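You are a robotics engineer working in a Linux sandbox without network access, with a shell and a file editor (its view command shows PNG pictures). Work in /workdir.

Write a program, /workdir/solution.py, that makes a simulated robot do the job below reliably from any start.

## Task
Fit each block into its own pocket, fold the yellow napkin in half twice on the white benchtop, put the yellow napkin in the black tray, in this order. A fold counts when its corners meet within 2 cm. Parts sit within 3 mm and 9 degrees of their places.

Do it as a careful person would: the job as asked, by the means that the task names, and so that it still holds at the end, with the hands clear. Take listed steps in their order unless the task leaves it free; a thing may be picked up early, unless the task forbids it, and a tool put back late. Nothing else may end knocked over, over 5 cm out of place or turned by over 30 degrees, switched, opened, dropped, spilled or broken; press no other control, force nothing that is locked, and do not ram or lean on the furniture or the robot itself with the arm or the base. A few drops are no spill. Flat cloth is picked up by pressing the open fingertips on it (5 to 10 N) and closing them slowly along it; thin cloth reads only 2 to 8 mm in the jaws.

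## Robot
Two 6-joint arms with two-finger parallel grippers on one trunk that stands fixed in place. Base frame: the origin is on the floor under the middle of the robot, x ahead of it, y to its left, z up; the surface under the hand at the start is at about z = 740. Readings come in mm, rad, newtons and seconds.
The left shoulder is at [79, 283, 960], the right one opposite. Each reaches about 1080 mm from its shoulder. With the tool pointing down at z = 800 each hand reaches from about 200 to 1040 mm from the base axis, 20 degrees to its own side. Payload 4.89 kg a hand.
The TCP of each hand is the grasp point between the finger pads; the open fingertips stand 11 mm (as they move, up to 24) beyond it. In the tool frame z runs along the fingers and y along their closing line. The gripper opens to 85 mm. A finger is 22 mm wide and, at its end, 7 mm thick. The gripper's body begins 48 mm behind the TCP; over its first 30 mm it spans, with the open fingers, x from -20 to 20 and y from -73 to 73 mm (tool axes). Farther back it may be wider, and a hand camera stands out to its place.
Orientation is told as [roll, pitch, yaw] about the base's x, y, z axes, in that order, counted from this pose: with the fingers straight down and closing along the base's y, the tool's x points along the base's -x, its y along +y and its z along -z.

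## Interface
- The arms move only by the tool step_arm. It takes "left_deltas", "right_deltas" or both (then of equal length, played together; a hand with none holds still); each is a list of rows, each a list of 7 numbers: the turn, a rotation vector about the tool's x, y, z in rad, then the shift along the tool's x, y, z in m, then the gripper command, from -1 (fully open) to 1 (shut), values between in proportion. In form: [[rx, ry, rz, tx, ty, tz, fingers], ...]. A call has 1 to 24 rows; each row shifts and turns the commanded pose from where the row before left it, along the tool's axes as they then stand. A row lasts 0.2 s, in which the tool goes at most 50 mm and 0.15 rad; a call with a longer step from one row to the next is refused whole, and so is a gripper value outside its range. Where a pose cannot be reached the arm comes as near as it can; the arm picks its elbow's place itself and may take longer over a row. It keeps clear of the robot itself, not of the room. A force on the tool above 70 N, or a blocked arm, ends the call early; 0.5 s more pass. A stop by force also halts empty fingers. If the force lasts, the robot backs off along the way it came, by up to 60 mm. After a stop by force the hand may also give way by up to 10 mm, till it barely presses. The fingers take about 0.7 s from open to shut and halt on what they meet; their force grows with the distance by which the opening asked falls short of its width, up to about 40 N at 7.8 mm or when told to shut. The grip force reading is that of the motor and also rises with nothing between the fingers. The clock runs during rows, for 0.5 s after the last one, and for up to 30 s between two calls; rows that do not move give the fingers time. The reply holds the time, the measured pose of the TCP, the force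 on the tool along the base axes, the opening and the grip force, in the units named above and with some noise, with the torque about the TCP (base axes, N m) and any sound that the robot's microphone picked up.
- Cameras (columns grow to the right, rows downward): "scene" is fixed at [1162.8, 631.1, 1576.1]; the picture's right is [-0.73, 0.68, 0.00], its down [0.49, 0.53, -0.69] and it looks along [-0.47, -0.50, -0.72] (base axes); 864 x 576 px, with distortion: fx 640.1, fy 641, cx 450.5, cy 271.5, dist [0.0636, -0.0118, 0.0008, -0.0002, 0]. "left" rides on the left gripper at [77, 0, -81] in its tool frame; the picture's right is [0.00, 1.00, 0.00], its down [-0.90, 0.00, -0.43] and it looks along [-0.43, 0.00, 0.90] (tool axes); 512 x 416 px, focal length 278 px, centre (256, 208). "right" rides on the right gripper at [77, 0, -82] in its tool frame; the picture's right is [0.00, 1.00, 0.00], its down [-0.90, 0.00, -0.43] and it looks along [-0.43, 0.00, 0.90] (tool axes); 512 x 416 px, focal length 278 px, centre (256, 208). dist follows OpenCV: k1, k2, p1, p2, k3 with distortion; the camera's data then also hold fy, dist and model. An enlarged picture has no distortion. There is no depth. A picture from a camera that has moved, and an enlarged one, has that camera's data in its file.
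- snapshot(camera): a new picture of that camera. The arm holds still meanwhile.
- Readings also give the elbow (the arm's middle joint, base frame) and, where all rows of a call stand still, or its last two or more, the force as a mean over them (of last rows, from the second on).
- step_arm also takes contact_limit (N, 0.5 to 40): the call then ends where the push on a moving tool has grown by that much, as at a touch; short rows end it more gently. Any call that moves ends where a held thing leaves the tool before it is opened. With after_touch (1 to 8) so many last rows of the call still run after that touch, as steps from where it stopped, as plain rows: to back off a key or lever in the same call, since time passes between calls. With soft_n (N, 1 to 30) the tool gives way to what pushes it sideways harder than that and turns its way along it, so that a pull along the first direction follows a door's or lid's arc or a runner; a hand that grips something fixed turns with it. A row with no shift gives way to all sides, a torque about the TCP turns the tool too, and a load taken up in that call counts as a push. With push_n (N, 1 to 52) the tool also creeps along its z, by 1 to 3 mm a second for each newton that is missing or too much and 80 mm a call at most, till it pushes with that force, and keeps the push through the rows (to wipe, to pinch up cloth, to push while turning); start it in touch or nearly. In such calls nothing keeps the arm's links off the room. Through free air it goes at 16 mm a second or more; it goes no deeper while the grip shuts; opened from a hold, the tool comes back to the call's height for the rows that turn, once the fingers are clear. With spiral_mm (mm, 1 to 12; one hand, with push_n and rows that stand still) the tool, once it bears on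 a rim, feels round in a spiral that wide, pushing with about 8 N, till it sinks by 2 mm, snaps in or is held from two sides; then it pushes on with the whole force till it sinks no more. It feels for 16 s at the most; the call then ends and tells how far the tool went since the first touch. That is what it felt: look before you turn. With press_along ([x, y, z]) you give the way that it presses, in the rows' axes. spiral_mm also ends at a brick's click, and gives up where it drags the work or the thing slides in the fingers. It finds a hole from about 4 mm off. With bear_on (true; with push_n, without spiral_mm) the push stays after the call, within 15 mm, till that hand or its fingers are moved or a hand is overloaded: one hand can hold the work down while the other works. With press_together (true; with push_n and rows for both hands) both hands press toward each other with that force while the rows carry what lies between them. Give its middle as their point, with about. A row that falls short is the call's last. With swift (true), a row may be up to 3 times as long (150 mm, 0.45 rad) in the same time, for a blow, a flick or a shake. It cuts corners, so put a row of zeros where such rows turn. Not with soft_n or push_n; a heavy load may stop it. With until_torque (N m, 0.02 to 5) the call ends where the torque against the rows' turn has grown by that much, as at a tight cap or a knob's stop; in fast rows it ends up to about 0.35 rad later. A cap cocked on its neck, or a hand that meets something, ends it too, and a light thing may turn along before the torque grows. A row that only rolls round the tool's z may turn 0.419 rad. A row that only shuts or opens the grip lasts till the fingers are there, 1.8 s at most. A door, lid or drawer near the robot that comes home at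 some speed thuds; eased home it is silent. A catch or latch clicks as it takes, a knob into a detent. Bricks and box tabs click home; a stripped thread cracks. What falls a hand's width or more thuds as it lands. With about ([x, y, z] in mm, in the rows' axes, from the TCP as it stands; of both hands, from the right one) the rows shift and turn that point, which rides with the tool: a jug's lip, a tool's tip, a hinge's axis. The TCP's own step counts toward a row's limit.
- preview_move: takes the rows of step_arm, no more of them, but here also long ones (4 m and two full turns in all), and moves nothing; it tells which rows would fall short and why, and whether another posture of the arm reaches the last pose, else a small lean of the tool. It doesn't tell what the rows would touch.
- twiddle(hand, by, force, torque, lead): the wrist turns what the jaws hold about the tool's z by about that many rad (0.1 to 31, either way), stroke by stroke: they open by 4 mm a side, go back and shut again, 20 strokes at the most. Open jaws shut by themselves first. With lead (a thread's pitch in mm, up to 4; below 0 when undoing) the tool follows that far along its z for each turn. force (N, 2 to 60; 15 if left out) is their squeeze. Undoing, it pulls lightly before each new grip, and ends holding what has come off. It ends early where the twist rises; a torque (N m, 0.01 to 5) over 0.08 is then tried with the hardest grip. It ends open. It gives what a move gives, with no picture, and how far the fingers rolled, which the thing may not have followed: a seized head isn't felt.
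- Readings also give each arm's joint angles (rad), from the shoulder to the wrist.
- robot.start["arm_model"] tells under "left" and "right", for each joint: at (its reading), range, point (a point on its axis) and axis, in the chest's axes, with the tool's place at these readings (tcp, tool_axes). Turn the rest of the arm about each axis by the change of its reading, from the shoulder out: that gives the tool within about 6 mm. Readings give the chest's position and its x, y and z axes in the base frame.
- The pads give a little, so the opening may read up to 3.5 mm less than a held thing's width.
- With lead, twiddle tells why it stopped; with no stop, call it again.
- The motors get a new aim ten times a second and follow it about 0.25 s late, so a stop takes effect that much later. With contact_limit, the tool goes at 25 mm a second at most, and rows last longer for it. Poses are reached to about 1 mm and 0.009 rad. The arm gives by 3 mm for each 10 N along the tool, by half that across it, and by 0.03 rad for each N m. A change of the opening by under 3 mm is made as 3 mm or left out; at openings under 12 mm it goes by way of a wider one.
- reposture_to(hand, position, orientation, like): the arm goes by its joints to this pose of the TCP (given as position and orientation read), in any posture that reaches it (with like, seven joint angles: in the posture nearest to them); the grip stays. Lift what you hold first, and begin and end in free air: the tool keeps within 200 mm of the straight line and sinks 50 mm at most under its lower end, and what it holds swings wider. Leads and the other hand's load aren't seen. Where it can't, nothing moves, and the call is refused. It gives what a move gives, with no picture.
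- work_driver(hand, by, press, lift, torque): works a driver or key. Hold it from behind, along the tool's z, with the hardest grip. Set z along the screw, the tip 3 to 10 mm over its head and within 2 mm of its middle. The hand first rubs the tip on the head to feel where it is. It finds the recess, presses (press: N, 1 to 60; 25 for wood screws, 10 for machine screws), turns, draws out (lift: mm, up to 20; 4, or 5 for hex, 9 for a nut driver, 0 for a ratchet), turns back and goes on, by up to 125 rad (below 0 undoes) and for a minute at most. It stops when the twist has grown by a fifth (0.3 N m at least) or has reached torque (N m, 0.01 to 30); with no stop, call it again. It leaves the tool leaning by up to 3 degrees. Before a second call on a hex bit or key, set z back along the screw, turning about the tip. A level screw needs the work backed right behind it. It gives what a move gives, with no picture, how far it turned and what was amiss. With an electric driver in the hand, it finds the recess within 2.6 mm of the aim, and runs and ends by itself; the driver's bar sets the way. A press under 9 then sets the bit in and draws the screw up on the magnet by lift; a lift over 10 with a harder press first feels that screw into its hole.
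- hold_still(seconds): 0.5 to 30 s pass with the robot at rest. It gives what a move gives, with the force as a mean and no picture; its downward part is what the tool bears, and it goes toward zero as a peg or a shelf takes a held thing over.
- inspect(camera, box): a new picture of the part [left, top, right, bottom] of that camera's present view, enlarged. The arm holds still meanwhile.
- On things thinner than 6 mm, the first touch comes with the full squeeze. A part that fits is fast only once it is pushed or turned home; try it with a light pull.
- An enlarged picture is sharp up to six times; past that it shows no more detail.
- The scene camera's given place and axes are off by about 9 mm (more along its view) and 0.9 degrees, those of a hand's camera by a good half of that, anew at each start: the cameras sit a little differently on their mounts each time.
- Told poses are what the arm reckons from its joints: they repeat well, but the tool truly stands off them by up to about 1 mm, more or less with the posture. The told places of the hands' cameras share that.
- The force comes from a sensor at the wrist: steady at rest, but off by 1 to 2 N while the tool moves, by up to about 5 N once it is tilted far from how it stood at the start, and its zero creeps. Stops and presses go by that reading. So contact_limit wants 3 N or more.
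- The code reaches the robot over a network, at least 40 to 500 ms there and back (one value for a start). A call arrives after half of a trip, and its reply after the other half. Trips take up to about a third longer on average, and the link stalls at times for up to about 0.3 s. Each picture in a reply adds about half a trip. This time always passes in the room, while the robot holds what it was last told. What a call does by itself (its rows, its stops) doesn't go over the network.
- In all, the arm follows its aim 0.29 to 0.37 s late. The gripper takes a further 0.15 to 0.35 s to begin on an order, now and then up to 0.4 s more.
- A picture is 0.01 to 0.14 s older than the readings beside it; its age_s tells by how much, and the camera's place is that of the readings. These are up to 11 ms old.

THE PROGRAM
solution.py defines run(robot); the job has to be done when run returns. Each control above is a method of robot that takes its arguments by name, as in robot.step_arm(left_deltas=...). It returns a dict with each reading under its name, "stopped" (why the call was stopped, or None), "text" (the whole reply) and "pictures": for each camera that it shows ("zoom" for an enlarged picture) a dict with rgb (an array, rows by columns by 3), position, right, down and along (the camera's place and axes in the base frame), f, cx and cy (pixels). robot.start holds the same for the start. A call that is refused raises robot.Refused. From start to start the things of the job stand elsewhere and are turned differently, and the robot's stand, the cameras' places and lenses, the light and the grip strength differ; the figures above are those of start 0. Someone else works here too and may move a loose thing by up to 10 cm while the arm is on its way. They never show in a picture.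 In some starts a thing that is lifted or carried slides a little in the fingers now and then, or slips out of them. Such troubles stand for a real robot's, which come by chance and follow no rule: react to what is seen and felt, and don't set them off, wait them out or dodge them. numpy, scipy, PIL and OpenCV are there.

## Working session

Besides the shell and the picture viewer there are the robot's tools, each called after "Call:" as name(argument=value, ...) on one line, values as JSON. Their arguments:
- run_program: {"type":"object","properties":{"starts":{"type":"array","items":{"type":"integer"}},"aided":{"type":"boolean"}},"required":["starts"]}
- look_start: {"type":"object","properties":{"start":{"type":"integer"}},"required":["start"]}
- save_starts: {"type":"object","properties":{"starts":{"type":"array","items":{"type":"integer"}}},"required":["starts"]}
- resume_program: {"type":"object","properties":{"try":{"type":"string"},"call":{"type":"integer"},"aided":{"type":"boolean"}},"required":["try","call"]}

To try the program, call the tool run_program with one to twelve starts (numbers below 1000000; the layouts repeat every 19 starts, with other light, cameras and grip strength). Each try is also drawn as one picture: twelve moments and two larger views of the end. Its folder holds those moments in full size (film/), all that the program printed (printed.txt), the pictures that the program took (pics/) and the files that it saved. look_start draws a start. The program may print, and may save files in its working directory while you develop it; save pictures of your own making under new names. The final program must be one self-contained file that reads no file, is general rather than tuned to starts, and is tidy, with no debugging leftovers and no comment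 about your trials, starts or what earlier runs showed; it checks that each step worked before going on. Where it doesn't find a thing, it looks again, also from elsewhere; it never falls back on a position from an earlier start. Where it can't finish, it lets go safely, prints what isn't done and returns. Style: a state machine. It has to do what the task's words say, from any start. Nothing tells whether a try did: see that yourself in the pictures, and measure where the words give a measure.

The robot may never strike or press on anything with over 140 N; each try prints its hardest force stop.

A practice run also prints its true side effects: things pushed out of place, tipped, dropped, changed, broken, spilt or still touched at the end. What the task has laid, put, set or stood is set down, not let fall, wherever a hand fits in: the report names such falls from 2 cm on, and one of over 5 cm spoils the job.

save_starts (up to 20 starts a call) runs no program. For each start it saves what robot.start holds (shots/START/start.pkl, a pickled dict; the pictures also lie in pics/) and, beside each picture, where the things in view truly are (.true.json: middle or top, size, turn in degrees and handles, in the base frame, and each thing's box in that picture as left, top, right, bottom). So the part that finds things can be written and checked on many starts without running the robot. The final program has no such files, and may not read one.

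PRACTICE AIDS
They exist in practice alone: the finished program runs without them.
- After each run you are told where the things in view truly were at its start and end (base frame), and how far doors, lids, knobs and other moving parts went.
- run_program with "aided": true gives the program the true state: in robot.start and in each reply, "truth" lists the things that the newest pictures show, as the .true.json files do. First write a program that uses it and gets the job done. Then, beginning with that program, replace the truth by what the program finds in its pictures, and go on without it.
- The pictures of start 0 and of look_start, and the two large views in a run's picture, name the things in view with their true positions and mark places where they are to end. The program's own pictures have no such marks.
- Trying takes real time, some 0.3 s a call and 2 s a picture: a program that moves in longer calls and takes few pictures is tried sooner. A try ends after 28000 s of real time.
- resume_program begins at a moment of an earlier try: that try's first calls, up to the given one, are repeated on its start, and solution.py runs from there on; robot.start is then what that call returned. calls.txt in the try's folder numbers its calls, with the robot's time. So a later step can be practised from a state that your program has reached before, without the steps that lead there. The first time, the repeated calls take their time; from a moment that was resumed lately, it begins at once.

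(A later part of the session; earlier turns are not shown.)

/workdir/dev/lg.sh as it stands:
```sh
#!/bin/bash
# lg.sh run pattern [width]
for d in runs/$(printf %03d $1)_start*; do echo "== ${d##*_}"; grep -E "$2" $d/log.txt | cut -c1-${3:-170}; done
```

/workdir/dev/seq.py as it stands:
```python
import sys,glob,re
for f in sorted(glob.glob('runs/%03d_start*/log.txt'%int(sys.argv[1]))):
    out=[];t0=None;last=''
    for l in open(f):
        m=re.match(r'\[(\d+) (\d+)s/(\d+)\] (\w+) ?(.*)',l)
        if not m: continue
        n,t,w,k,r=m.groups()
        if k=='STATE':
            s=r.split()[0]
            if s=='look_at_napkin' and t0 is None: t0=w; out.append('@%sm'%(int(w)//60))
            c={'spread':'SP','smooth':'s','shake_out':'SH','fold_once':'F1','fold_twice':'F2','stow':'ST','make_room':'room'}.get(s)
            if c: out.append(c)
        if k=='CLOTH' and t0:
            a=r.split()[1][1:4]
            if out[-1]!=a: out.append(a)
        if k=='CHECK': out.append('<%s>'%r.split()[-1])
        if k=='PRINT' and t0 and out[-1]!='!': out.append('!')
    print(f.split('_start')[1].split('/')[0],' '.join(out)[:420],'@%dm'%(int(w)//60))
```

```bash
cd /workdir && python3 dev/seq.py 91 | cut -c1-400; cat dev/resume521.py; ls dev/res_*.py; cat dev/sh.py
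```

```text
133  @16m
134 @5m .25 SP .44 SP .78 s .76 SP .64 SP .66 SP .75 s .75 SP .75 s .75 SP ! .72 s .74 SP .78 s .82 s .92 s .94 s .94 F1 .47 <4> F2 .46 .23 <0> ST .23 .24 <0> ! @39m
135 @5m .27 room .27 SP ! .66 SP .85 s .93 s .94 s .95 s .95 F1 .48 <7> F2 .46 .23 <0> ST .23 .22 <0> SH .41 room .41 SP .36 SP .58 SP ! .58 SP ! .58 SH .45 SP .45 SP .74 SP .76 s .83 s .87 s .88 s .95 s .95 F1 .48 <22> SP .78 s .89 s .93 s .94 s .95 s .95 F1 .47 <8> ! @50m
136 @5m .29 SP .86 s .91 s .93 s .94 s .94 F1 .48 <6> F2 .46 .23 <0> ST .22 .29 <130> SH .27 SP .32 SP .32 SP .4 SP .82 SP .75 s .85 s .93 s .92 s .93 s .93 s SP .79 s .82 s .82 s .82 SP .78 s .9 s .91 s .94 s .94 s .94 s SP .8 s .87 s .93 s .93 F1 .46 <30> ! @56m
138 @4m .26 SP .7 SP .39 SP .54 SP .74 s .9 s .9 s .92 s .92 s SP .75 s .77 SP .76 s .82 s .84 s SP .77 SP .78 s .79 s SP .27 SP .27 SP .29 SP .56 SP .77 s .81 s .89 s .9 s .91 s .91 s SP .76 s .86 s .88 s .93 s .93 F1 .48 <11> F2 .41 F2 .43 F2 .43 .24 <0> ST .23 ST .2 .24 <0> ! @62m
139 @4m .24 room .24 SP .62 SP .77 s .8 s .8 s .81 SP .74 s .75 SP ! .74 SP .66 SP ! .71 SP .73 s .79 s ! .79 SP ! .23 SP .7 s .72 SP .76 s .89 s .93 s .94 s .95 s .95 F1 .47 <9> F2 .46 .23 <12> ST .23 .22 .23 <0> SH .3 room .3 SP .21 SP .7 ! @50m
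140 @4m .26 room .26 SP .79 s .81 s .88 s .93 s .94 s .94 F1 .48 <6> F2 .46 .23 <0> ST .22 .18 <0> SH .33 room .33 SP .29 SP ! .35 SP .25 SP .51 SH .29 SP .46 SP .68 s .69 SP ! .69 s .7 SP ! .69 s .69 SP ! .69 s .71 SP ! .71 s .73 SP ! .72 s .72 SP ! .72 s .76 SP .79 s .88 s .94 s .95 ! @52m
141 @5m .26 SP .58 SP .81 s .82 s .8 SP .42 SP .31 SP .35 SP .85 s .85 s SP .41 SP .64 SP .81 s .83 s .81 s .81 SP .32 SP .55 SP .74 s .82 s .87 s .93 s .93 F1 .47 <9> F2 .42 F2 .43 F2 .45 .24 <288> ! @53m
143 @6m .27 room .27 SP .78 s .86 s .86 s .88 s .92 s .95 s .95 F1 .48 <11> SP .35 SP .42 SP .45 SP .65 SP ! .61 SP .57 SP .81 s .86 s .9 s .91 s .91 F1 .48 <8> F2 .46 .23 <0> ST .23 .25 <0> ! @44m
145 @4m .26 SP .32 SP .5 SP .76 s .83 s .91 s .92 s .92 s .92 s .92 s .92 F1 .48 <9> F2 .47 .24 <0> ST .23 .22 <0> SH .46 SP .44 SP .69 s .79 s .78 SP .81 s .83 s .83 s .83 s SP ! .28 SP .47 SP .84 s .88 s .88 s .9 s SP .77 s .81 s .82 s .83 s SP .75 s .83 s .89 s .92 s .94 s .94 F1 .48 <15> F2 .47 .24 <0> ST .24 .23 .24 <0> ! @59m
146  @11m
149 @5m .28 SP .26 SP .43 SP .72 SP .69 s .77 s .81 s .81 SP .75 s .85 s .9 s .9 s .92 s .94 s .95 F1 .47 <14> F2 .46 .23 <0> ST .22 .23 <0> SH .29 SP .39 SP .7 SP .8 s .9 s .93 s .95 s .95 F1 .48 <8> F2 .46 .23 <0> ST .23 <0> ! @51m
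_D={'model': {'left': {'at': [0.05637, 0.22811, 0.0, 1.54165, 1.77064, 1.57045, 0.0562], 'range': [[-2.96706, 2.96706], [-1.65806, 1.95477], [0.0, 0.0], [0.03491, 2.86234], [-1.15192, 4.76475], [-2.96706, 2.96706], [-3.05433, 3.05433]], 'point': [[60.0, 420.0, 0.0], [52.2, 282.2, 0.0], [52.2, 282.2, 0.0], [155.5, 407.6, 414.0], [539.2, 386.0, 336.5], [532.1, 259.2, 336.5], [632.0, 253.5, 236.6]], 'axis': [[0.0, 0.0, -1.0], [0.0563, 0.9984, 0.0], [0.0, 0.0, 0.0], [0.0563, 0.9984, 0.0], [-0.0563, -0.9984, 0.0], [0.9984, -0.0563, 0.0009], [-0.0008, 0.0003, 1.0]], 'slides': [False, False, False, False, False, False, False], 'tcp': [632.1, 253.5, 94.6], 'tool_axes': [[-1.0, 0.0001, -0.0008], [0.0001, 1.0, -0.0003], [0.0008, -0.0003, -1.0]]}, 'right': {'at': [-0.09495, 0.24051, 0.0, 1.71391, 1.95512, 1.57097, -0.09477], 'range': [[-2.96706, 2.96706], [-1.65806, 1.95477], [0.0, 0.0], [0.03491, 2.86234], [-1.15192, 4.76475], [-2.96706, 2.96706], [-3.05433, 3.05433]], 'point': [[60.0, -420.0, 0.0], [73.1, -282.6, 0.0], [73.1, -282.6, 0.0], [161.4, -422.6, 412.8], [523.3, -457.1, 266.0], [535.3, -330.7, 266.0], [635.0, -340.2, 166.1]], 'axis': [[0.0, 0.0, 1.0], [0.0948, 0.9955, 0.0], [0.0, 0.0, 0.0], [0.0948, 0.9955, 0.0], [-0.0948, -0.9955, 0.0], [-0.9955, 0.0948, -0.0006], [0.0006, -0.0002, -1.0]], 'slides': [False, False, False, False, False, False, False], 'tcp': [635.0, -340.2, 24.1], 'tool_axes': [[-1.0, 0.0001, -0.0006], [0.0001, 1.0, -0.0002], [0.0006, -0.0002, -1.0]]}}, 'chest': [0.1, 0.1, 960.1], 'fix': [[-3.3265528304944127, -0.7284228611250457, -0.35675427953181627], [[0.999994875993356, 0.00038769098928279105, 0.0031776851211895276], [-0.0003715248396605019, 0.9999869951134364, -0.0050864106493441735], [-0.0031796157513315363, 0.0050852039975870685, 0.9999820152102621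]]], 'tints': {'scene': [1.0186335403726707, 1.0272108843537415, 0.9540000000000001], 'left': [1.0870445344129556, 1.008298755186722, 0.9054054054054054]}, 'board': [955.0, 77.0, 40.0], 'tray': [770.0, -521.0]}
def resumed(robot):
    _pk.dump(_D,open('shim.pkl','wb'))
    class P:
        Refused=robot.Refused
        def __getattr__(s,n): return getattr(robot,n)
    p=P(); r=dict(robot.hold_still(seconds=0.5)); pics={}
    for c in ('left','right','scene'):
        q=robot.snapshot(camera=c); pics[c]=q['pictures'][c]; _note(q)
    r.update(arm_model=_D['model'],pictures=pics); r['chest position']=_D['chest']; p.start=r
    job=Job(p); S=job.scene; job.rig.left.fix=Frame(*_D['fix']); S.tints.update({k:np.array(v) for k,v in _D['tints'].items()})
    S.board=Frame([*_D['board'][:2],760],turn(np.radians(_D['board'][2]))); S.tray=Frame([*_D['tray'],740]); S.front=_D['tray'][0]-197; S.seated=set(SHAPES)
    _SC[0]=S; return job
def run(robot):
    resumed(robot).run(State.CHECK_QUARTER)
dev/res_109.py
dev/res_111.py
import sys,pickle,glob,numpy as np,cv2
# sh.py cols width run[,run..] sel[,sel..]   sel = number or tag prefix ; run = 005_10
cols,w=int(sys.argv[1]),int(sys.argv[2]); ims=[]
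for r in sys.argv[3].split(','):
    a,b=r.split('_'); d=f'runs/{int(a):03d}_start{b}'
    for f in sorted(glob.glob(d+'/k/*.pkl')):
        k=pickle.load(open(f,'rb')); n=int(f.split('/')[-1][:-4])
        if any((s.isdigit() and int(s)==n) or (not s.isdigit() and k['tag'].startswith(s)) or s=='all' for s in sys.argv[4].split(',')):
            im=cv2.imdecode(k['data']['rgb'],1)[...,::-1].copy()
            im=np.uint8(np.clip(im*(225/max(40,np.percentile(im,99))),0,255))
            dd=k['data']; R=np.column_stack([dd['right'],dd['down'],dd['along']])
            for t in k['truth'] or []:
                if 'own_corners' in t and len(sys.argv)<6:
                    for i,c in enumerate(t['own_corners']):
                        q=(np.array(c)-dd['position'])@R
                        if q[2]>10:
                            p=(int(dd['cx']+dd['f']*q[0]/q[2]),int(dd['cy']+dd['f']*q[1]/q[2]))
                            cv2.circle(im,p,4,(0,0,255),1); cv2.putText(im,str(i),(p[0]+4,p[1]-4),0,.5,(0,0,255),1)
            im=cv2.resize(im,(w,int(w*416/512)),interpolation=cv2.INTER_AREA)
            cv2.putText(im,f"{b} {n} {k['tag']}",(4,14),0,.45,(0,255,0),1); ims.append(im)
while len(ims)%cols: ims.append(ims[0]*0)
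cv2.imwrite('v/a.png',np.vstack([np.hstack(ims[i:i+cols]) for i in range(0,len(ims),cols)]))
```

```bash
cd /workdir && sed -n 305,318p runs/091_start136/calls.txt | cut -c1-160; grep -n "STATE" runs/091_start136/log.txt | sed -n 38,52p; for d in runs/0[89]*_start*; do grep -B2 -E "GAPS check_(q|t)" $d/log.txt 2>/dev/null| grep -E "CLOTH|GAPS" | paste - - | sed -E "s/hems \[[^]]*\]//; s/^/${d##*/} /" | cut -c1-230; done | sed -E 's/\[[0-9]+ [0-9]+s\/[0-9]+\] //g'
```

```text
305 600.3 s step_arm
306 605.5 s step_arm
307 607.3 s step_arm
308 610.0 s step_arm
309 611.6 s step_arm
310 617.4 s step_arm
311 619.2 s step_arm
312 620.5 s step_arm
313 622.3 s step_arm
314 626.4 s step_arm
315 631.0 s step_arm
316 631.2 s snapshot
317 632.0 s inspect
318 632.5 s inspect
312:[214 406s/518] STATE look_at_napkin 
325:[222 418s/534] STATE smooth 
334:[229 437s/572] STATE look_at_napkin 
344:[234 444s/582] STATE smooth 
352:[240 461s/610] STATE look_at_napkin 
363:[246 470s/623] STATE smooth 
364:[246 470s/623] STATE iron 
403:[277 534s/710] STATE fold_once 
424:[293 582s/815] STATE check_half 
438:[301 593s/825] STATE turn_half 
451:[313 622s/879] STATE fold_twice 
472:[328 665s/971] STATE check_quarter 
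485:[336 679s/984] STATE slide_to_edge 
497:[347 709s/1042] STATE stow 
522:[366 764s/1166] STATE pat_down 
080_start15 CLOTH area 0.23 sides [165, 162, 162, 162] misfit 3 	GAPS check_quarter [6, 1, 7, 7, 4, 8] MAX 9 [[-1, 6, 0], [1, -1, 1], [-3, 6, 4]]
080_start15 CLOTH area 0.24 sides [166, 167, 170, 167] misfit 5 	GAPS check_tray [6, 2, 4, 8, 6, 5] MAX 8 [[-6, 0, 0], [2, 0, 2], [-2, -4, 2]]
081_start76 CLOTH area 0.24 sides [168, 161, 165, 167] misfit 5 	GAPS check_quarter [5, 10, 16, 14, 14, 19] MAX 19 [[-4, 3, 0], [3, -10, 2], [-13, -3, 10]]
081_start77 CLOTH area 0.23 sides [161, 166, 166, 164] misfit 3 	GAPS check_quarter [1, 5, 7, 6, 5, 8] MAX 9 [[-1, 1, 1], [5, 3, 1], [-3, 6, 2]]
081_start77 CLOTH area 0.24 sides [167, 171, 164, 165] misfit 3 	GAPS check_tray [1, 4, 6, 4, 5, 9] MAX 9 [[0, 0, 1], [-1, 4, 1], [-2, -5, 3]]
081_start78 CLOTH area 0.23 sides [164, 159, 164, 166] misfit 2 	GAPS check_quarter [2, 13, 17, 13, 18, 9] MAX 18 [[2, -2, 0], [7, 5, -10], [1, 11, -13]]
081_start82 CLOTH area 0.23 sides [149, 162, 170, 167] misfit 8 	GAPS check_quarter [20, 10, 9, 18, 21, 16] MAX 21 [[-5, -11, 16], [8, -3, 6], [-6, 6, 3]]
081_start82 CLOTH area 0.23 sides [158, 164, 165, 167] misfit 7 	GAPS check_quarter [17, 4, 12, 14, 12, 13] MAX 17 [[-13, 4, 11], [-1, -1, 4], [-10, 8, 0]]
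081_start84 CLOTH area 0.3 sides [151, 163, 272, 196] misfit 11 	GAPS check_quarter [262, 12, 12, 258, 253, 5] MAX 262 
081_start84 CLOTH area 0.23 sides [155, 162, 165, 165] misfit 21 	GAPS check_quarter [40, 30, 41, 40, 39, 12] MAX 41 [[-34, 9, 20], [-18, 19, -16], [-30, 23, -17]]
081_start86 CLOTH area 0.23 sides [161, 160, 166, 163] misfit 4 	GAPS check_quarter [12, 8, 10, 7, 6, 3] MAX 12 [[-7, 10, -1], [-7, 3, -4], [-9, 4, -2]]
081_start86 CLOTH area 0.24 sides [163, 166, 169, 167] misfit 4 	GAPS check_tray [10, 7, 10, 7, 7, 4] MAX 10 [[-8, -6, 0], [-2, -6, -4], [-2, -10, -2]]
081_start87 CLOTH area 0.23 sides [168, 161, 161, 168] misfit 4 	GAPS check_quarter [33, 28, 3, 12, 33, 30] MAX 34 [[-13, -30, 6], [-1, -28, 4], [-3, 2, 1]]
081_start87 CLOTH area 0.23 sides [162, 165, 162, 164] misfit 4 	GAPS check_quarter [3, 22, 21, 24, 23, 6] MAX 25 [[-2, 2, -1], [-4, -22, 4], [2, -21, 1]]
081_start94 CLOTH area 0.23 sides [164, 163, 165, 165] misfit 4 	GAPS check_quarter [6, 6, 5, 9, 10, 4] MAX 11 [[-2, 6, 1], [6, 2, -1], [5, -2, 0]]
081_start94 CLOTH area 0.22 sides [150, 172, 158, 165] misfit 8 	GAPS check_tray [6, 5, 5, 5, 8, 2] MAX 8 [[-6, -2, 0], [-4, 3, -1], [-2, 5, -1]]
082_start15 CLOTH area 0.25 sides [179, 162, 178, 164] misfit 4 	GAPS check_quarter [7, 31, 33, 34, 34, 7] MAX 34 [[1, 5, 6], [-31, -6, 2], [-33, 1, 5]]
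083_start15 CLOTH area 0.23 sides [165, 163, 161, 159] misfit 5 	GAPS check_quarter [6, 9, 11, 13, 10, 7] MAX 13 [[0, 6, 3], [-7, -5, 3], [-9, 2, 6]]
085_start15 CLOTH area 0.23 sides [163, 160, 162, 166] misfit 4 	GAPS check_quarter [6, 13, 12, 16, 12, 8] MAX 16 [[1, 6, 0], [13, -5, 0], [12, 2, 4]]
085_start15 CLOTH area 0.21 sides [129, 173, 158, 171] misfit 9 	GAPS check_tray [3, 17, 14, 17, 13, 5] MAX 18 [[-3, 2, 1], [9, 15, 0], [4, 14, 2]]
086_start100 CLOTH area 0.24 sides [168, 163, 178, 162] misfit 8 	GAPS check_quarter [21, 3, 5, 20, 26, 7] MAX 26 [[21, 3, 4], [1, 3, 0], [-4, -3, 0]]
086_start100 CLOTH area 0.25 sides [173, 163, 175, 161] misfit 8 	GAPS check_quarter [16, 17, 17, 6, 7, 7] MAX 18 [[3, 0, -16], [9, 2, -15], [3, 7, -16]]
086_start102 CLOTH area 0.23 sides [164, 163, 169, 163] misfit 7 	GAPS check_quarter [14, 10, 7, 11, 7, 7] MAX 14 [[-13, 3, -5], [-3, 2, -10], [-6, 4, -3]]
086_start102 CLOTH area 0.22 sides [157, 169, 149, 175] misfit 12 	GAPS check_tray [46, 34, 17, 80, 63, 19] MAX 80 
086_start106 CLOTH area 0.23 sides [162, 163, 168, 165] misfit 4 	GAPS check_quarter [6, 16, 7, 18, 10, 12] MAX 19 [[-3, 5, -2], [-5, 1, 16], [3, 3, 6]]
086_start106 CLOTH area 0.22 sides [168, 145, 167, 153] misfit 9 	GAPS check_tray [35, 61, 40, 96, 75, 21] MAX 96 
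086_start108 CLOTH area 0.23 sides [162, 161, 164, 169] misfit 3 	GAPS check_quarter [12, 5, 5, 16, 16, 1] MAX 17 [[-3, -11, 4], [-1, 5, 1], [-1, 5, 0]]
086_start108 CLOTH area 0.22 sides [148, 172, 155, 163] misfit 10 	GAPS check_tray [84, 52, 38, 34, 61, 40] MAX 85 
086_start109 CLOTH area 0.23 sides [165, 162, 163, 165] misfit 5 	GAPS check_quarter [4, 4, 18, 2, 20, 19] MAX 21 [[3, -1, 3], [1, -1, 4], [-13, -13, -3]]
086_start109 CLOTH area 0.24 sides [165, 170, 168, 156] misfit 6 	GAPS check_tray [4, 3, 55, 3, 56, 53] MAX 56 [[2, 3, 2], [2, 0, 3], [39, -39, -1]]
086_start111 CLOTH area 0.23 sides [165, 162, 164, 167] misfit 4 	GAPS check_quarter [6, 6, 22, 8, 24, 25] MAX 26 [[5, -4, 1], [5, 4, 1], [-14, -3, 17]]
086_start111 CLOTH area 0.23 sides [166, 170, 144, 169] misfit 7 	GAPS check_tray [47, 93, 83, 64, 53, 20] MAX 94 
086_start111 CLOTH area 0.23 sides [164, 164, 162, 161] misfit 4 	GAPS check_quarter [20, 17, 17, 9, 15, 13] MAX 21 [[1, 8, -19], [8, 3, -15], [-1, -7, -16]]
086_start111 CLOTH area 0.24 sides [166, 166, 166, 167] misfit 4 	GAPS check_tray [21, 13, 12, 21, 16, 5] MAX 21 [[8, -14, -14], [-3, 4, -13], [0, 0, -12]]
086_start113 CLOTH area 0.23 sides [168, 162, 159, 164] misfit 5 	GAPS check_quarter [48, 52, 45, 10, 8, 15] MAX 52 [[-1, 48, 4], [5, 52, -4], [-8, 45, 1]]
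086_start113 CLOTH area 0.23 sides [164, 168, 164, 158] misfit 4 	GAPS check_tray [25, 72, 25, 65, 11, 75] MAX 75 [[-24, -6, 4], [-15, -71, 0], [-23, 3, 11]]
086_start119 CLOTH area 0.24 sides [171, 165, 170, 159] misfit 4 	GAPS check_quarter [4, 13, 1, 12, 4, 14] MAX 14 [[3, -3, 2], [11, 7, 1], [-1, -1, 0]]
086_start119 CLOTH area 0.23 sides [165, 152, 166, 172] misfit 12 	GAPS check_tray [44, 42, 45, 5, 2, 7] MAX 45 [[24, -38, 1], [19, -38, 0], [26, -37, 0]]
086_start95 CLOTH area 0.23 sides [162, 160, 163, 164] misfit 7 	GAPS check_quarter [29, 19, 31, 32, 3, 34] MAX 35 [[-22, -20, -1], [-10, 5, 16], [-24, -20, -4]]
086_start95 CLOTH area 0.21 sides [148, 171, 146, 160] misfit 9 	GAPS check_tray [27, 72, 35, 48, 20, 63] MAX 72 [[7, 27, -1], [-14, 71, 1], [27, 23, 1]]
086_start95 CLOTH area 0.23 sides [164, 165, 160, 165] misfit 5 	GAPS check_quarter [6, 5, 5, 8, 5, 10] MAX 10 [[-4, 4, -3], [1, -3, -5], [-1, 5, 1]]
086_start95 CLOTH area 0.22 sides [156, 172, 159, 155] misfit 5 	GAPS check_tray [99, 56, 5, 44, 103, 61] MAX 104 
086_start98 CLOTH area 0.23 sides [164, 162, 165, 164] misfit 4 	GAPS check_quarter [5, 7, 4, 7, 6, 8] MAX 8 [[5, -1, 0], [3, 2, 7], [1, 4, -1]]
086_start98 CLOTH area 0.24 sides [167, 166, 165, 171] misfit 3 	GAPS check_tray [8, 8, 2, 8, 10, 9] MAX 10 [[6, 6, 0], [3, 3, 7], [-2, 0, -1]]
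089_start111 CLOTH area 0.24 sides [166, 165, 163, 166] misfit 4 	GAPS check_quarter [3, 6, 15, 7, 16, 17] MAX 18 [[2, -3, 0], [6, 3, 0], [-5, 2, 14]]
089_start111 CLOTH area 0.24 sides [165, 169, 165, 167] misfit 5 	GAPS check_tray [27, 28, 25, 7, 17, 16] MAX 28 [[7, 26, -2], [0, 28, -2], [0, 22, 13]]
090_start111 CLOTH area 0.24 sides [166, 164, 161, 166] misfit 4 	GAPS check_quarter [3, 8, 14, 8, 16, 17] MAX 18 [[2, -3, 0], [7, 4, 0], [-4, 2, 14]]
090_start111 CLOTH area 0.23 sides [169, 173, 157, 158] misfit 7 	GAPS check_tray [4, 4, 14, 6, 15, 17] MAX 17 [[4, 1, 0], [-2, 4, 0], [-1, -9, 11]]
091_start134 CLOTH area 0.23 sides [163, 161, 167, 166] misfit 5 	GAPS check_quarter [5, 4, 11, 8, 11, 13] MAX 14 [[-3, 4, 1], [4, -1, 1], [-7, -3, 9]]
091_start134 CLOTH area 0.24 sides [172, 172, 159, 159] misfit 5 	GAPS check_tray [3, 4, 12, 5, 10, 13] MAX 14 [[1, -3, 1], [4, 2, 1], [2, -9, 9]]
091_start135 CLOTH area 0.23 sides [164, 162, 163, 163] misfit 5 	GAPS check_quarter [3, 6, 11, 4, 11, 7] MAX 11 [[-1, -3, 1], [-5, -3, 2], [-10, 2, 5]]
091_start135 CLOTH area 0.22 sides [166, 170, 150, 164] misfit 22 	GAPS check_tray [3, 4, 8, 5, 11, 7] MAX 11 [[3, 1, 0], [1, -3, 3], [-5, -7, 2]]
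091_start136 CLOTH area 0.23 sides [163, 166, 163, 163] misfit 5 	GAPS check_quarter [43, 13, 3, 44, 40, 14] MAX 45 [[-27, -34, 0], [-1, 0, 13], [-3, -2, -1]]
091_start136 CLOTH area 0.29 sides [167, 215, 210, 183] misfit 41 	GAPS check_tray [1, 50, 111, 50, 112, 142] MAX 142 
091_start138 CLOTH area 0.24 sides [166, 168, 158, 170] misfit 5 	GAPS check_quarter [21, 11, 10, 13, 14, 7] MAX 21 [[2, -21, -4], [-1, -8, -8], [-5, -9, -2]]
091_start138 CLOTH area 0.24 sides [168, 165, 168, 170] misfit 5 	GAPS check_tray [12, 11, 5, 13, 8, 7] MAX 13 [[12, -1, -2], [5, 10, -4], [5, 3, -1]]
091_start139 CLOTH area 0.23 sides [162, 158, 162, 166] misfit 3 	GAPS check_quarter [22, 17, 33, 8, 50, 48] MAX 50 [[1, 22, 0], [6, 16, 2], [-28, -19, -1]]
091_start139 CLOTH area 0.23 sides [173, 172, 147, 159] misfit 9 	GAPS check_tray [18, 16, 52, 21, 35, 56] MAX 56 [[18, -5, -2], [8, 14, 0], [44, -29, 2]]
091_start140 CLOTH area 0.23 sides [164, 162, 164, 164] misfit 4 	GAPS check_quarter [1, 7, 5, 7, 6, 2] MAX 7 [[-1, -1, 1], [-3, 6, 2], [-3, 5, 0]]
091_start140 CLOTH area 0.18 sides [191, 175, 63, 205] misfit 18 	GAPS check_tray [2, 18, 71, 17, 71, 70] MAX 71 [[-1, -1, 2], [-13, -13, 0], [40, -59, -1]]
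091_start141 CLOTH area 0.24 sides [164, 164, 158, 178] misfit 5 	GAPS check_quarter [87, 2, 7, 88, 85, 5] MAX 88 
091_start143 CLOTH area 0.23 sides [161, 162, 168, 162] misfit 8 	GAPS check_quarter [18, 8, 6, 21, 14, 14] MAX 21 [[-16, -3, 9], [3, -8, 1], [-6, 3, 1]]
091_start143 CLOTH area 0.25 sides [171, 165, 169, 177] misfit 11 	GAPS check_tray [28, 7, 8, 25, 21, 6] MAX 29 [[-17, -22, 8], [-7, 0, 0], [-6, -6, 0]]
091_start145 CLOTH area 0.24 sides [164, 160, 166, 168] misfit 3 	GAPS check_quarter [1, 8, 17, 8, 16, 20] MAX 20 [[0, 0, 1], [8, 0, 2], [-7, -4, 15]]
091_start145 CLOTH area 0.22 sides [176, 174, 141, 157] misfit 19 	GAPS check_tray [2, 5, 12, 4, 14, 15] MAX 15 [[1, 2, 0], [-2, 5, 1], [-3, -7, 10]]
091_start145 CLOTH area 0.24 sides [166, 162, 166, 165] misfit 5 	GAPS check_quarter [4, 7, 5, 5, 1, 5] MAX 7 [[-2, 4, 1], [-3, 5, -4], [-3, 5, 1]]
091_start145 CLOTH area 0.24 sides [164, 171, 165, 161] misfit 6 	GAPS check_tray [4, 6, 6, 3, 2, 3] MAX 6 [[-3, -3, 0], [-4, -4, -3], [-5, -4, 0]]
091_start149 CLOTH area 0.23 sides [165, 164, 161, 162] misfit 3 	GAPS check_quarter [12, 9, 44, 7, 53, 50] MAX 53 [[8, 6, -7], [9, 2, -1], [-17, -41, -5]]
091_start149 CLOTH area 0.23 sides [166, 174, 156, 155] misfit 7 	GAPS check_tray [17, 10, 44, 6, 44, 44] MAX 45 [[10, 13, -5], [6, 9, -1], [38, -22, -4]]
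091_start149 CLOTH area 0.23 sides [162, 161, 171, 164] misfit 8 	GAPS check_quarter [7, 12, 4, 19, 4, 16] MAX 19 [[-5, 5, 2], [10, -7, 4], [-1, 4, 0]]
091_start149 CLOTH area 0.23 sides [183, 175, 154, 144] misfit 9 	GAPS check_tray [19, 10, 6, 23, 12, 12] MAX 23 [[-7, -17, 5], [4, 3, 9], [-1, -6, 2]]
```

```bash
cd /workdir && python3 dev/sh.py 4 480 91_134,91_135,91_138,91_143,91_145,91_149,91_139 check_t && cp v/a.png v/t.png; cat dev/common.py
```

```text
import json,pickle,glob,sys,os,time
for _f in sorted(glob.glob('/workdir/src/p*.py')): exec(compile(open(_f).read(),_f,'exec'))
def start(i):
    T={}
    for c in ['left','right','scene']:
        for t in json.load(open(f'/workdir/shots/{i}/pics/000_{c}.true.json'))['things']: T[t['name']]=t
    return pickle.load(open(f'/workdir/shots/{i}/start.pkl','rb')),T
def tblock(sh,t):
    R=turn(np.radians(t['yaw'])); c=(sh.section.max(0)+sh.section.min(0))/2
    return Frame(np.array(t['centre'])-R@at_height(c,0),R)
def tboard(t): return Frame(at_height(t['centre'],760),turn(np.radians(t['yaw'])))
_S0=start(0)[0]
def kpic(f,fix=None):
    k=pickle.load(open(f,'rb')); d=k['data']; d['rgb']=cv2.imdecode(d['rgb'],1); k['T']={t['name']:t for t in k['truth'] or []}
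    if k['camera']=='scene': return Picture(d),k
    arm=Arm(k['camera'],_S0); arm.read(k['reply']); arm.mount=Frame(*k['mount'][arm.name]); arm.fix=fix or Frame(*k['fix'][arm.name])
    p=Picture(d,arm.fix); p.tool=p.told@arm.mount.inverse(); p.hand=arm.hand_mask(p); k['arm']=arm
    return p,k
def sheet(ims,cols,out='/workdir/v/a.png',w=512):
    h=int(w*ims[0].shape[0]/ims[0].shape[1])
    ims=[cv2.resize(np.ascontiguousarray(i[...,::-1]),(w,h),interpolation=cv2.INTER_AREA) for i in ims]
    while len(ims)%cols: ims.append(ims[0]*0)
    cv2.imwrite(out,np.vstack([np.hstack(ims[i:i+cols]) for i in range(0,len(ims),cols)]))
def text(im,s,y=16): cv2.putText(im,s,(4,y),0,.5,(0,255,0),1); return im
```

View /workdir/v/t.png

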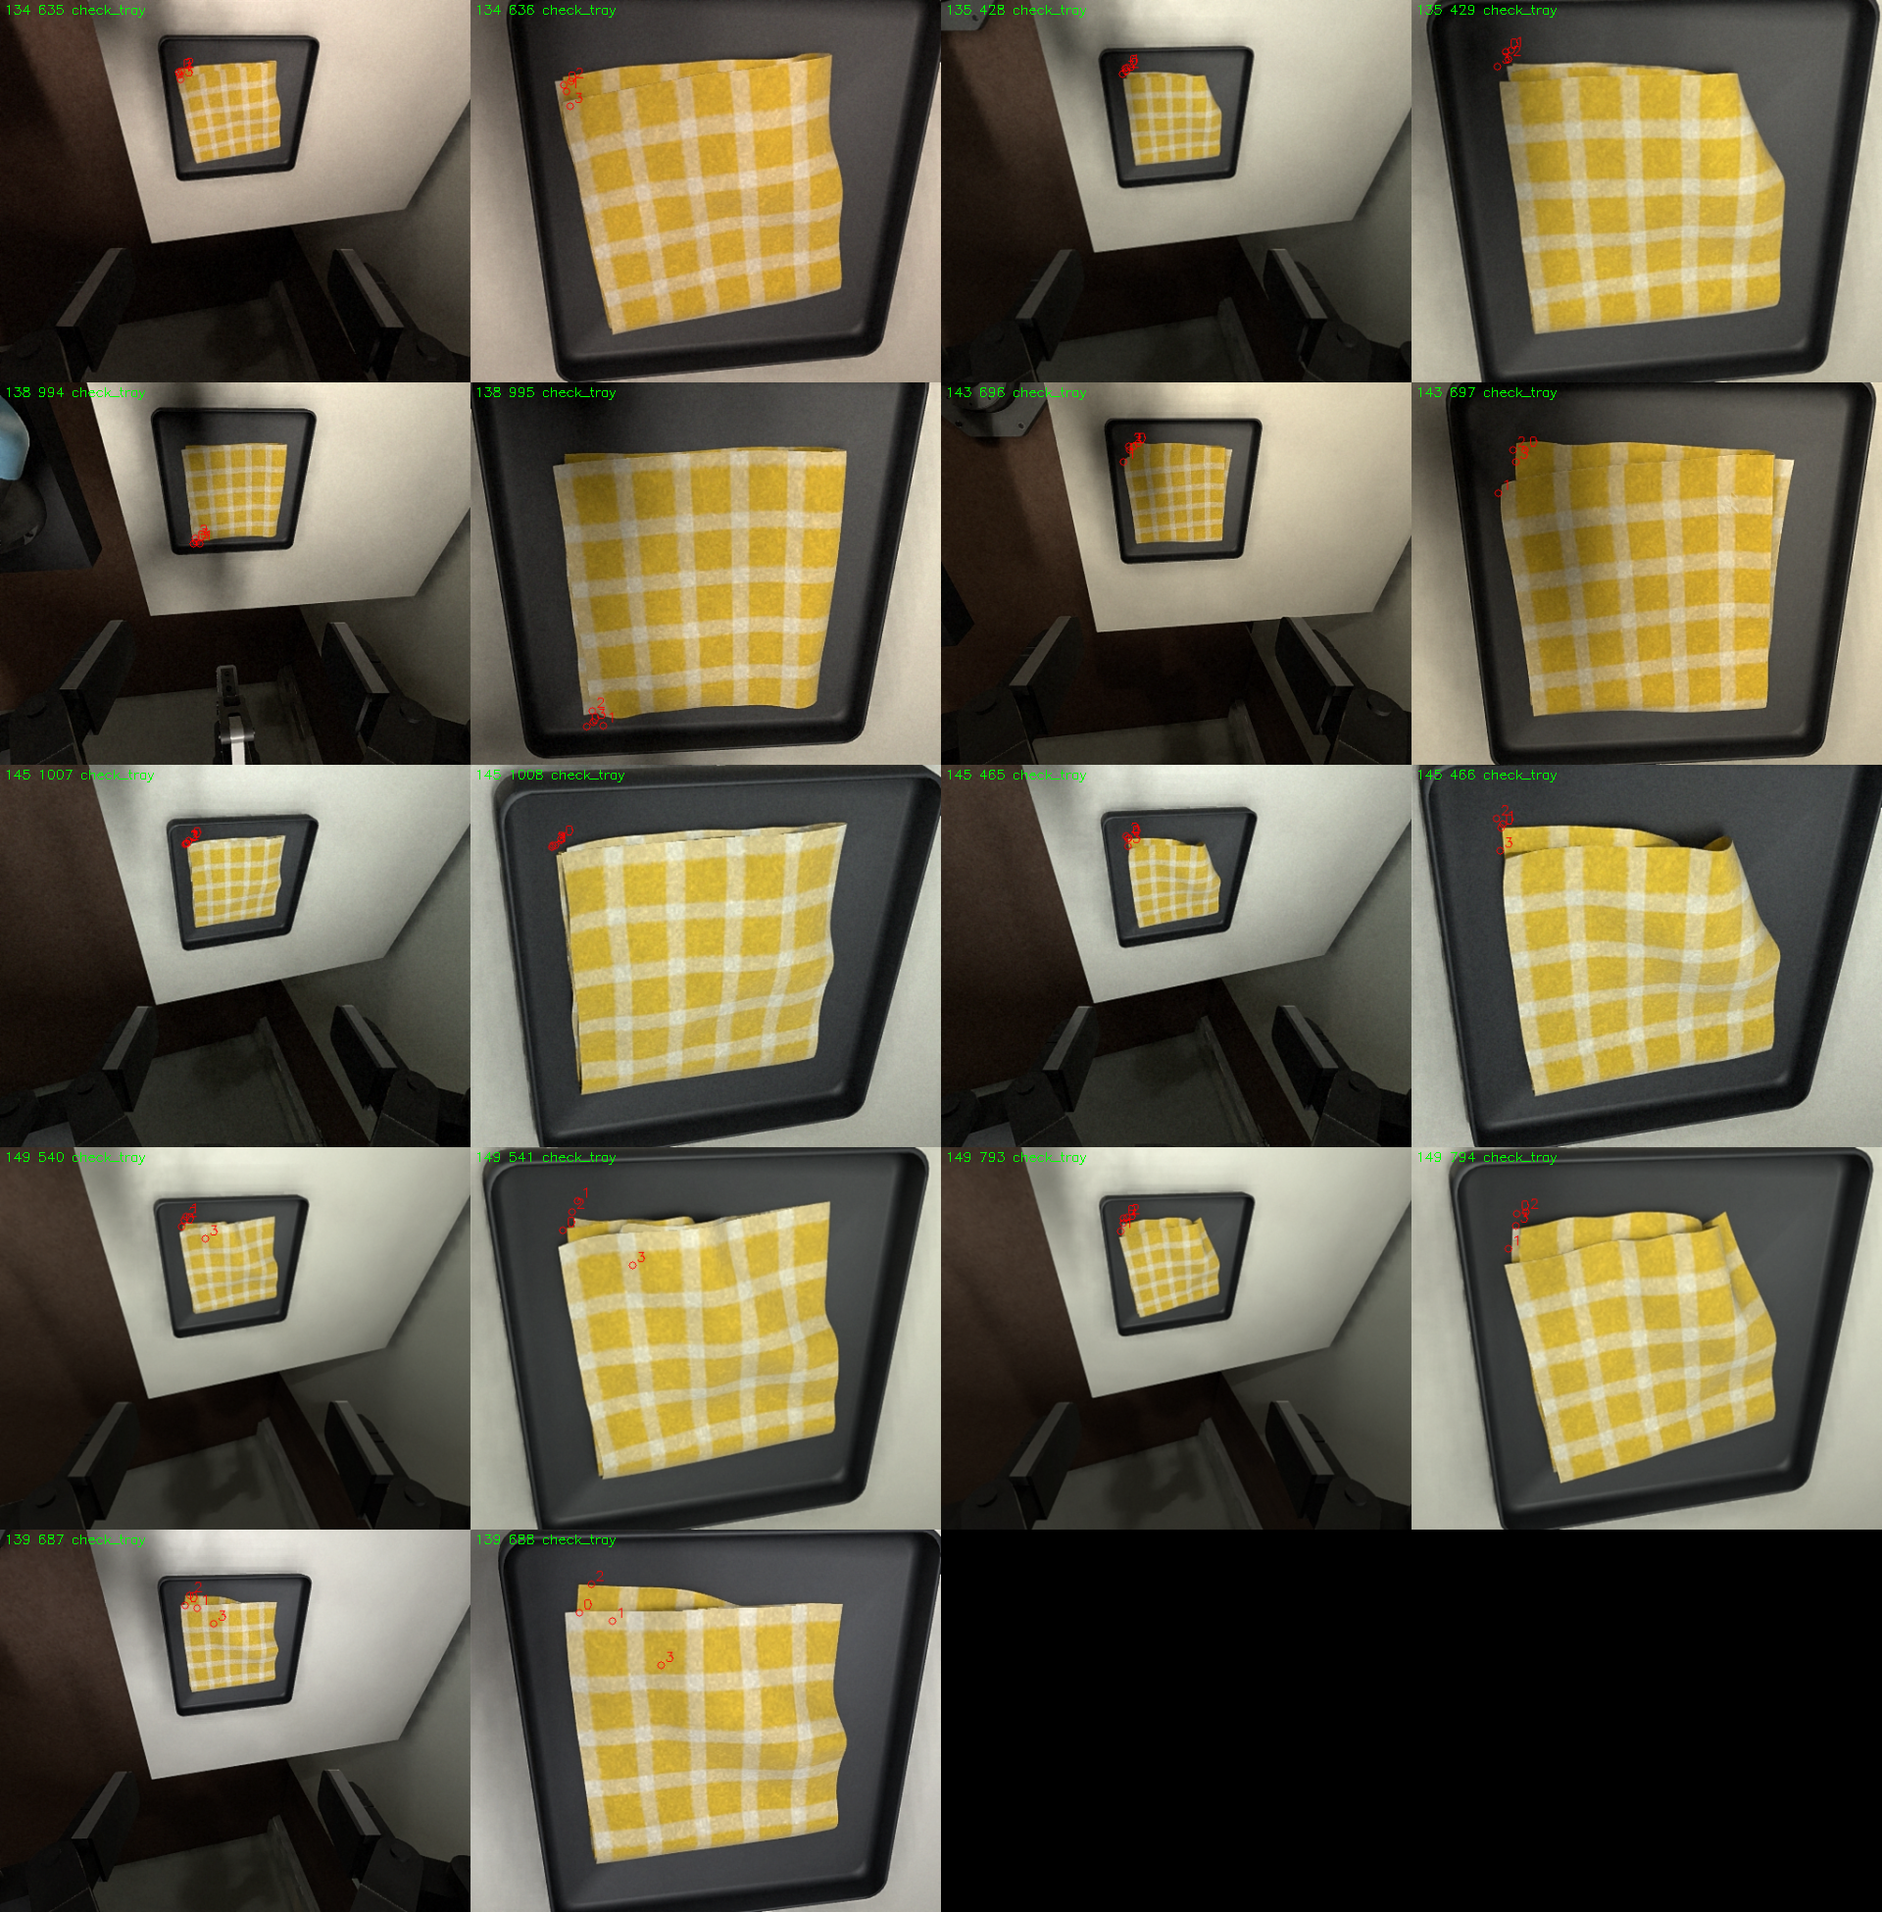

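```bash
cd /workdir && dev/lg.sh 91 'PRINT' 200 | grep -v "Gave up\|block"; grep -n -B14 "PRINT SPREAD" runs/091_start140/log.txt | sed -n 16,62p | cut -c1-330
```

```text
== start133
[56 103s/102] PRINT FIT_BLOCK: the left hand ended 229 mm short (stopped in row 5 (left hand): the held thing left the tool; the commanded pose is now the measured one)
[71 133s/132] PRINT TAKE_BLOCK: the left hand ended 6 mm short (stopped in row 4 (left hand): the held thing left the tool; the commanded pose is now the measured one)
[86 166s/160] PRINT TAKE_BLOCK: the left hand ended 9 mm short (stopped in row 4 (left hand): the held thing left the tool; the commanded pose is now the measured one)
[101 198s/188] PRINT TAKE_BLOCK: the left hand ended 7 mm short (stopped in row 4 (left hand): the held thing left the tool; the commanded pose is now the measured one)
[116 230s/223] PRINT TAKE_BLOCK: the left hand ended 10 mm short (stopped in row 4 (left hand): the held thing left the tool; the commanded pose is now the measured one)
[176 346s/353] PRINT TAKE_BLOCK: the left hand ended 6 mm short (stopped in row 4 (left hand): the held thing left the tool; the commanded pose is now the measured one)
[191 379s/382] PRINT TAKE_BLOCK: the left hand ended 8 mm short (stopped in row 4 (left hand): the held thing left the tool; the commanded pose is now the measured one)
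== start134
[393 796s/1382] PRINT SPREAD: the left hand ended 196 mm short (stopped in row 4 (right hand): the held thing left the tool; the commanded pose is now the measured one)
[648 1328s/2378] PRINT Done.
== start135
[110 164s/167] PRINT FIT_BLOCK: the left hand ended 178 mm short (stopped in row 7 (left hand): the held thing left the tool; the commanded pose is now the measured one)
[230 364s/482] PRINT SPREAD: the left hand ended 1 mm short (stopped in row 6 (left hand): the held thing left the tool; the commanded pose is now the measured one)
[509 1014s/1674] PRINT SPREAD: the left hand ended 202 mm short (out of reach)
[517 1032s/1686] PRINT SPREAD: the left hand ended 204 mm short (out of reach)
== start136
== start138
[1003 2001s/3729] PRINT Done.
== start139
[324 580s/940] PRINT SPREAD: the left hand ended 164 mm short (stopped in row 5 (right hand): the held thing left the tool; the commanded pose is now the measured one)
[365 669s/1143] PRINT SPREAD: the left hand ended 159 mm short (stopped in row 6 (left hand): the held thing left the tool; the commanded pose is now the measured one)
[435 826s/1405] PRINT SPREAD: the left hand ended 69 mm short (stopped in row 11 (left hand): the held thing left the tool; the commanded pose is now the measured one)
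== start140
[471 925s/1537] PRINT SPREAD: the left hand ended 10 mm short (stopped in row 10 (left hand): the held thing left the tool; the commanded pose is now the measured one)
[629 1325s/2552] PRINT SPREAD: the left hand ended 203 mm short (out of reach)
[649 1370s/2609] PRINT SPREAD: the left hand ended 202 mm short (out of reach)
[669 1416s/2665] PRINT SPREAD: the left hand ended 202 mm short (out of reach)
[691 1474s/2731] PRINT SPREAD: the left hand ended 32 mm short (out of reach)
[714 1530s/2799] PRINT SPREAD: the left hand ended 34 mm short (out of reach)
[737 1586s/2863] PRINT SPREAD: the left hand ended 34 mm short (out of reach)
== start141
== start143
[74 140s/124] PRINT TAKE_BLOCK: the left hand ended 1 mm short (stopped in row 5 (left hand): the held thing left the tool; the commanded pose is now the measured one)
[455 1003s/1594] PRINT SPREAD: the left hand ended 148 mm short (stopped in row 6 (left hand): the held thing left the tool; the commanded pose is now the measured one)
[707 1603s/2679] PRINT Done.
== start145
[632 1274s/2070] PRINT SPREAD: the left hand ended 80 mm short (stopped in row 5 (right hand): the held thing left the tool; the commanded pose is now the measured one)
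[1016 2095s/3589] PRINT Done.
== start146
[120 188s/190] PRINT FIT_BLOCK: the left hand ended 192 mm short (stopped in row 7 (left hand): the held thing left the tool; the commanded pose is now the measured one)
[297 533s/516] PRINT TAKE_BLOCK: the left hand ended 10 mm short (stopped in row 4 (left hand): the held thing left the tool; the commanded pose is now the measured one)
== start149
--
860-[621 1309s/2535] STATE look_at_napkin 
861-[622 1309s/2536]   preview_move 9  r p[530.4, -248.3, 860.1] a[1.665, 0.005, -0.005] f[0.1, -0.5, 0.2] t-0.02 w0.0 every row is in reach
862-[623 1313s/2539]   step_arm 15  r p[381.5, -541.3, 1049.5] a[0.006, 0.001, -0.002] f[-0.2, -0.2, 0.7] t0.03 w0.0
863-[624 1316s/2542]   step_arm 11  l p[634.3, -119.4, 1139.7] a[-1.576, -0.03, 0.04] f[-0.6, 0.0, 1.1] t0.02 w85.3
864-[625 1316s/2543]   pic left look_at_napkin
865-[626 1316s/2544]   pic left look_at_napkin
866-[626 1316s/2544] NAP look_at_napkin [[531, -176, 741], [791, -268, 761], [812, 12, 752], [500, -24, 750]] open 0.72 top 772.0
867-[626 1316s/2544] CLOTH area 0.69 sides [244, 303, 290, 300] misfit 22 hems [(312, 1), (182, 0), (130, 0), (72, 1)]
868-[626 1316s/2544] STATE spread 
869-[626 1316s/2544] PINCH line 1.66 cost 0.00 ('l', [520.0, -45.0], [0.0, -0.0], 'corner at 29') ('r', [775.0, -23.0], [3.14, -0.0], 'corner at 51')
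870-[627 1316s/2545]   preview_move 15  l p[634.3, -119.4, 1139.7] a[-1.576, -0.03, 0.04] f[-0.6, 0.0, 1.1] t0.02 w85.3 r p[381.5, -541.4, 1049.6] a[0.006, 0.001, -0.002] f[0.4, 0.2, 0.4] t-0.00 w0.0 right hand would fall short: row 6, 7, 8, 9, 10, 11, 12, 13 (row 6: joint 6 at its end (1 is at the shoulder); short by 10.0 mm an
871-[628 1324s/2551]   step_arm 24  l p[523.8, 144.2, 876.4] a[0.018, -0.001, -0.002] f[0.0, -0.2, 0.8] t-0.05 w38.0 r p[759.2, -235.5, 873.4] a[3.093, -0.002, -0.007] f[0.1, -0.6, 0.8] t0.08 w38.0
872-[629 1325s/2552]   step_arm 12  l p[519.6, 155.1, 864.9] a[0.087, -0.002, -0.002] f[-0.2, -0.5, 1.2] t-0.07 w38.0 r p[767.2, -227.9, 869.1] a[3.138, -0.0, 0.005] f[0.7, -0.8, 1.2] t0.07 w38.0 right hand out of reach, approached as far as the arm can: row 1 (row 1: joint 6 at its end (1 is at the shoulder); short by 10.0 mm a
873-[629 1325s/2552] PINCHED [38.0, 38.0]
874:[629 1325s/2552] PRINT SPREAD: the left hand ended 203 mm short (out of reach)
--
893-[641 1355s/2594] STATE look_at_napkin 
894-[642 1355s/2595]   preview_move 9  r p[531.3, -244.9, 860.0] a[1.674, 0.005, -0.004] f[0.5, -0.2, 0.2] t-0.08 w0.0 every row is in reach
895-[643 1359s/2598]   step_arm 15  r p[379.5, -539.7, 1049.6] a[-0.005, 0.005, 0.005] f[0.1, -0.4, 0.7] t0.05 w0.0
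896-[644 1362s/2600]   step_arm 11  l p[634.2, -118.8, 1139.9] a[-1.572, -0.029, 0.043] f[-0.5, -0.2, 1.0] t-0.01 w85.3
897-[645 1362s/2601]   pic left look_at_napkin
898-[646 1362s/2602]   pic left look_at_napkin
899-[646 1362s/2602] NAP look_at_napkin [[527, -174, 741], [792, -266, 761], [814, 12, 751], [499, -23, 751]] open 0.72 top 771.0
900-[646 1362s/2602] CLOTH area 0.7 sides [245, 304, 291, 299] misfit 24 hems [(315, 1), (177, 0), (127, 0), (95, 0)]
901-[646 1362s/2602] STATE spread 
902-[646 1362s/2603] PINCH line 1.65 cost 0.00 ('l', [520.0, -42.0], [0.0, -0.0], 'corner at 28') ('r', [778.0, -21.0], [3.14, -0.0], 'corner at 49')
903-[647 1362s/2603]   preview_move 15  l p[634.2, -118.8, 1139.9] a[-1.572, -0.029, 0.043] f[-0.5, -0.2, 1.0] t-0.01 w85.3 r p[379.6, -539.7, 1049.6] a[-0.005, 0.005, 0.005] f[0.5, -0.1, 0.4] t-0.03 w0.0 right hand would fall short: row 6, 7, 8, 9, 10, 11, 12, 13 (row 6: joint 6 at its end (1 is at the shoulder); short by 11.0 
904-[648 1370s/2608]   step_arm 24  l p[523.8, 147.2, 876.7] a[0.012, -0.0, 0.001] f[0.1, -0.8, 0.2] t-0.11 w38.4 r p[760.6, -234.1, 872.2] a[3.091, -0.004, 0.002] f[0.4, -0.4, 0.7] t0.05 w38.0
905-[649 1370s/2609]   step_arm 12  l p[519.0, 157.7, 865.6] a[0.084, -0.0, 0.002] f[-0.2, 0.1, 1.3] t0.03 w38.4 r p[769.2, -227.0, 868.2] a[-3.138, 0.005, 0.007] f[0.4, -0.4, 0.7] t0.03 w38.0 right hand out of reach, approached as far as the arm can: row 1 (row 1: joint 6 at its end (1 is at the shoulder); short by 11.0 mm and 
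906-[649 1370s/2609] PINCHED [38.4, 38.0]
907:[649 1370s/2609] PRINT SPREAD: the left hand ended 202 mm short (out of reach)
--
926-[661 1400s/2650] STATE look_at_napkin 
927-[662 1400s/2651]   preview_move 9  r p[529.2, -241.6, 860.1] a[1.668, -0.003, 0.0] f[0.0, -0.4, 0.8] t0.00 w0.0 every row is in reach
928-[663 1404s/2654]   step_arm 15  r p[379.6, -539.4, 1050.5] a[0.0, -0.006, 0.0] f[-0.4, -0.5, 0.8] t0.03 w0.0
929-[664 1407s/2657]   step_arm 11  l p[634.5, -116.6, 1139.8] a[-1.569, -0.024, 0.042] f[-0.6, 0.4, 1.2] t-0.01 w85.3
930-[665 1407s/2657]   pic left look_at_napkin
931-[666 1407s/2658]   pic left look_at_napkin
932-[666 1407s/2659] NAP look_at_napkin [[523, -172, 741], [791, -263, 761], [813, 15, 752], [500, -24, 751]] open 0.72 top 770.0
933-[666 1407s/2659] CLOTH area 0.69 sides [244, 306, 291, 298] misfit 23 hems [(315, 1), (177, 0), (125, 0), (107, 1)]
934-[666 1407s/2659] STATE spread 
935-[666 1407s/2659] PINCH line 1.65 cost 0.00 ('l', [520.0, -41.0], [0.0, -0.0], 'corner at 26') ('r', [777.0, -19.0], [3.14, -0.0], 'corner at 49')
936-[667 1407s/2660]   preview_move 15  l p[634.5, -116.6, 1139.8] a[-1.569, -0.024, 0.042] f[-0.6, 0.4, 1.2] t-0.01 w85.3 r p[379.5, -539.5, 1050.5] a[0.0, -0.006, 0.0] f[0.2, -0.3, 0.9] t0.00 w0.0 right hand would fall short: row 6, 7, 8, 9, 10, 11, 12, 13 (row 6: joint 6 at its end (1 is at the shoulder); short by 11.0 mm and
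937-[668 1415s/2664]   step_arm 24  l p[525.7, 147.4, 875.6] a[0.016, -0.0, -0.002] f[0.2, -0.7, 1.2] t-0.09 w38.0 r p[760.0, -232.2, 870.9] a[3.093, -0.005, -0.004] f[0.1, -0.7, 0.7] t0.06 w38.0
938-[669 1416s/2665]   step_arm 12  l p[520.4, 158.6, 864.0] a[0.079, -0.002, -0.004] f[-0.6, -0.2, 0.8] t-0.00 w38.0 r p[768.4, -224.1, 867.5] a[-3.138, -0.003, 0.007] f[0.1, -0.5, 0.9] t0.04 w38.0 right hand out of reach, approached as far as the arm can: row 1 (row 1: joint 6 at its end (1 is at the shoulder); short by 11.0 m
939-[669 1416s/2665] PINCHED [38.0, 38.0]
```

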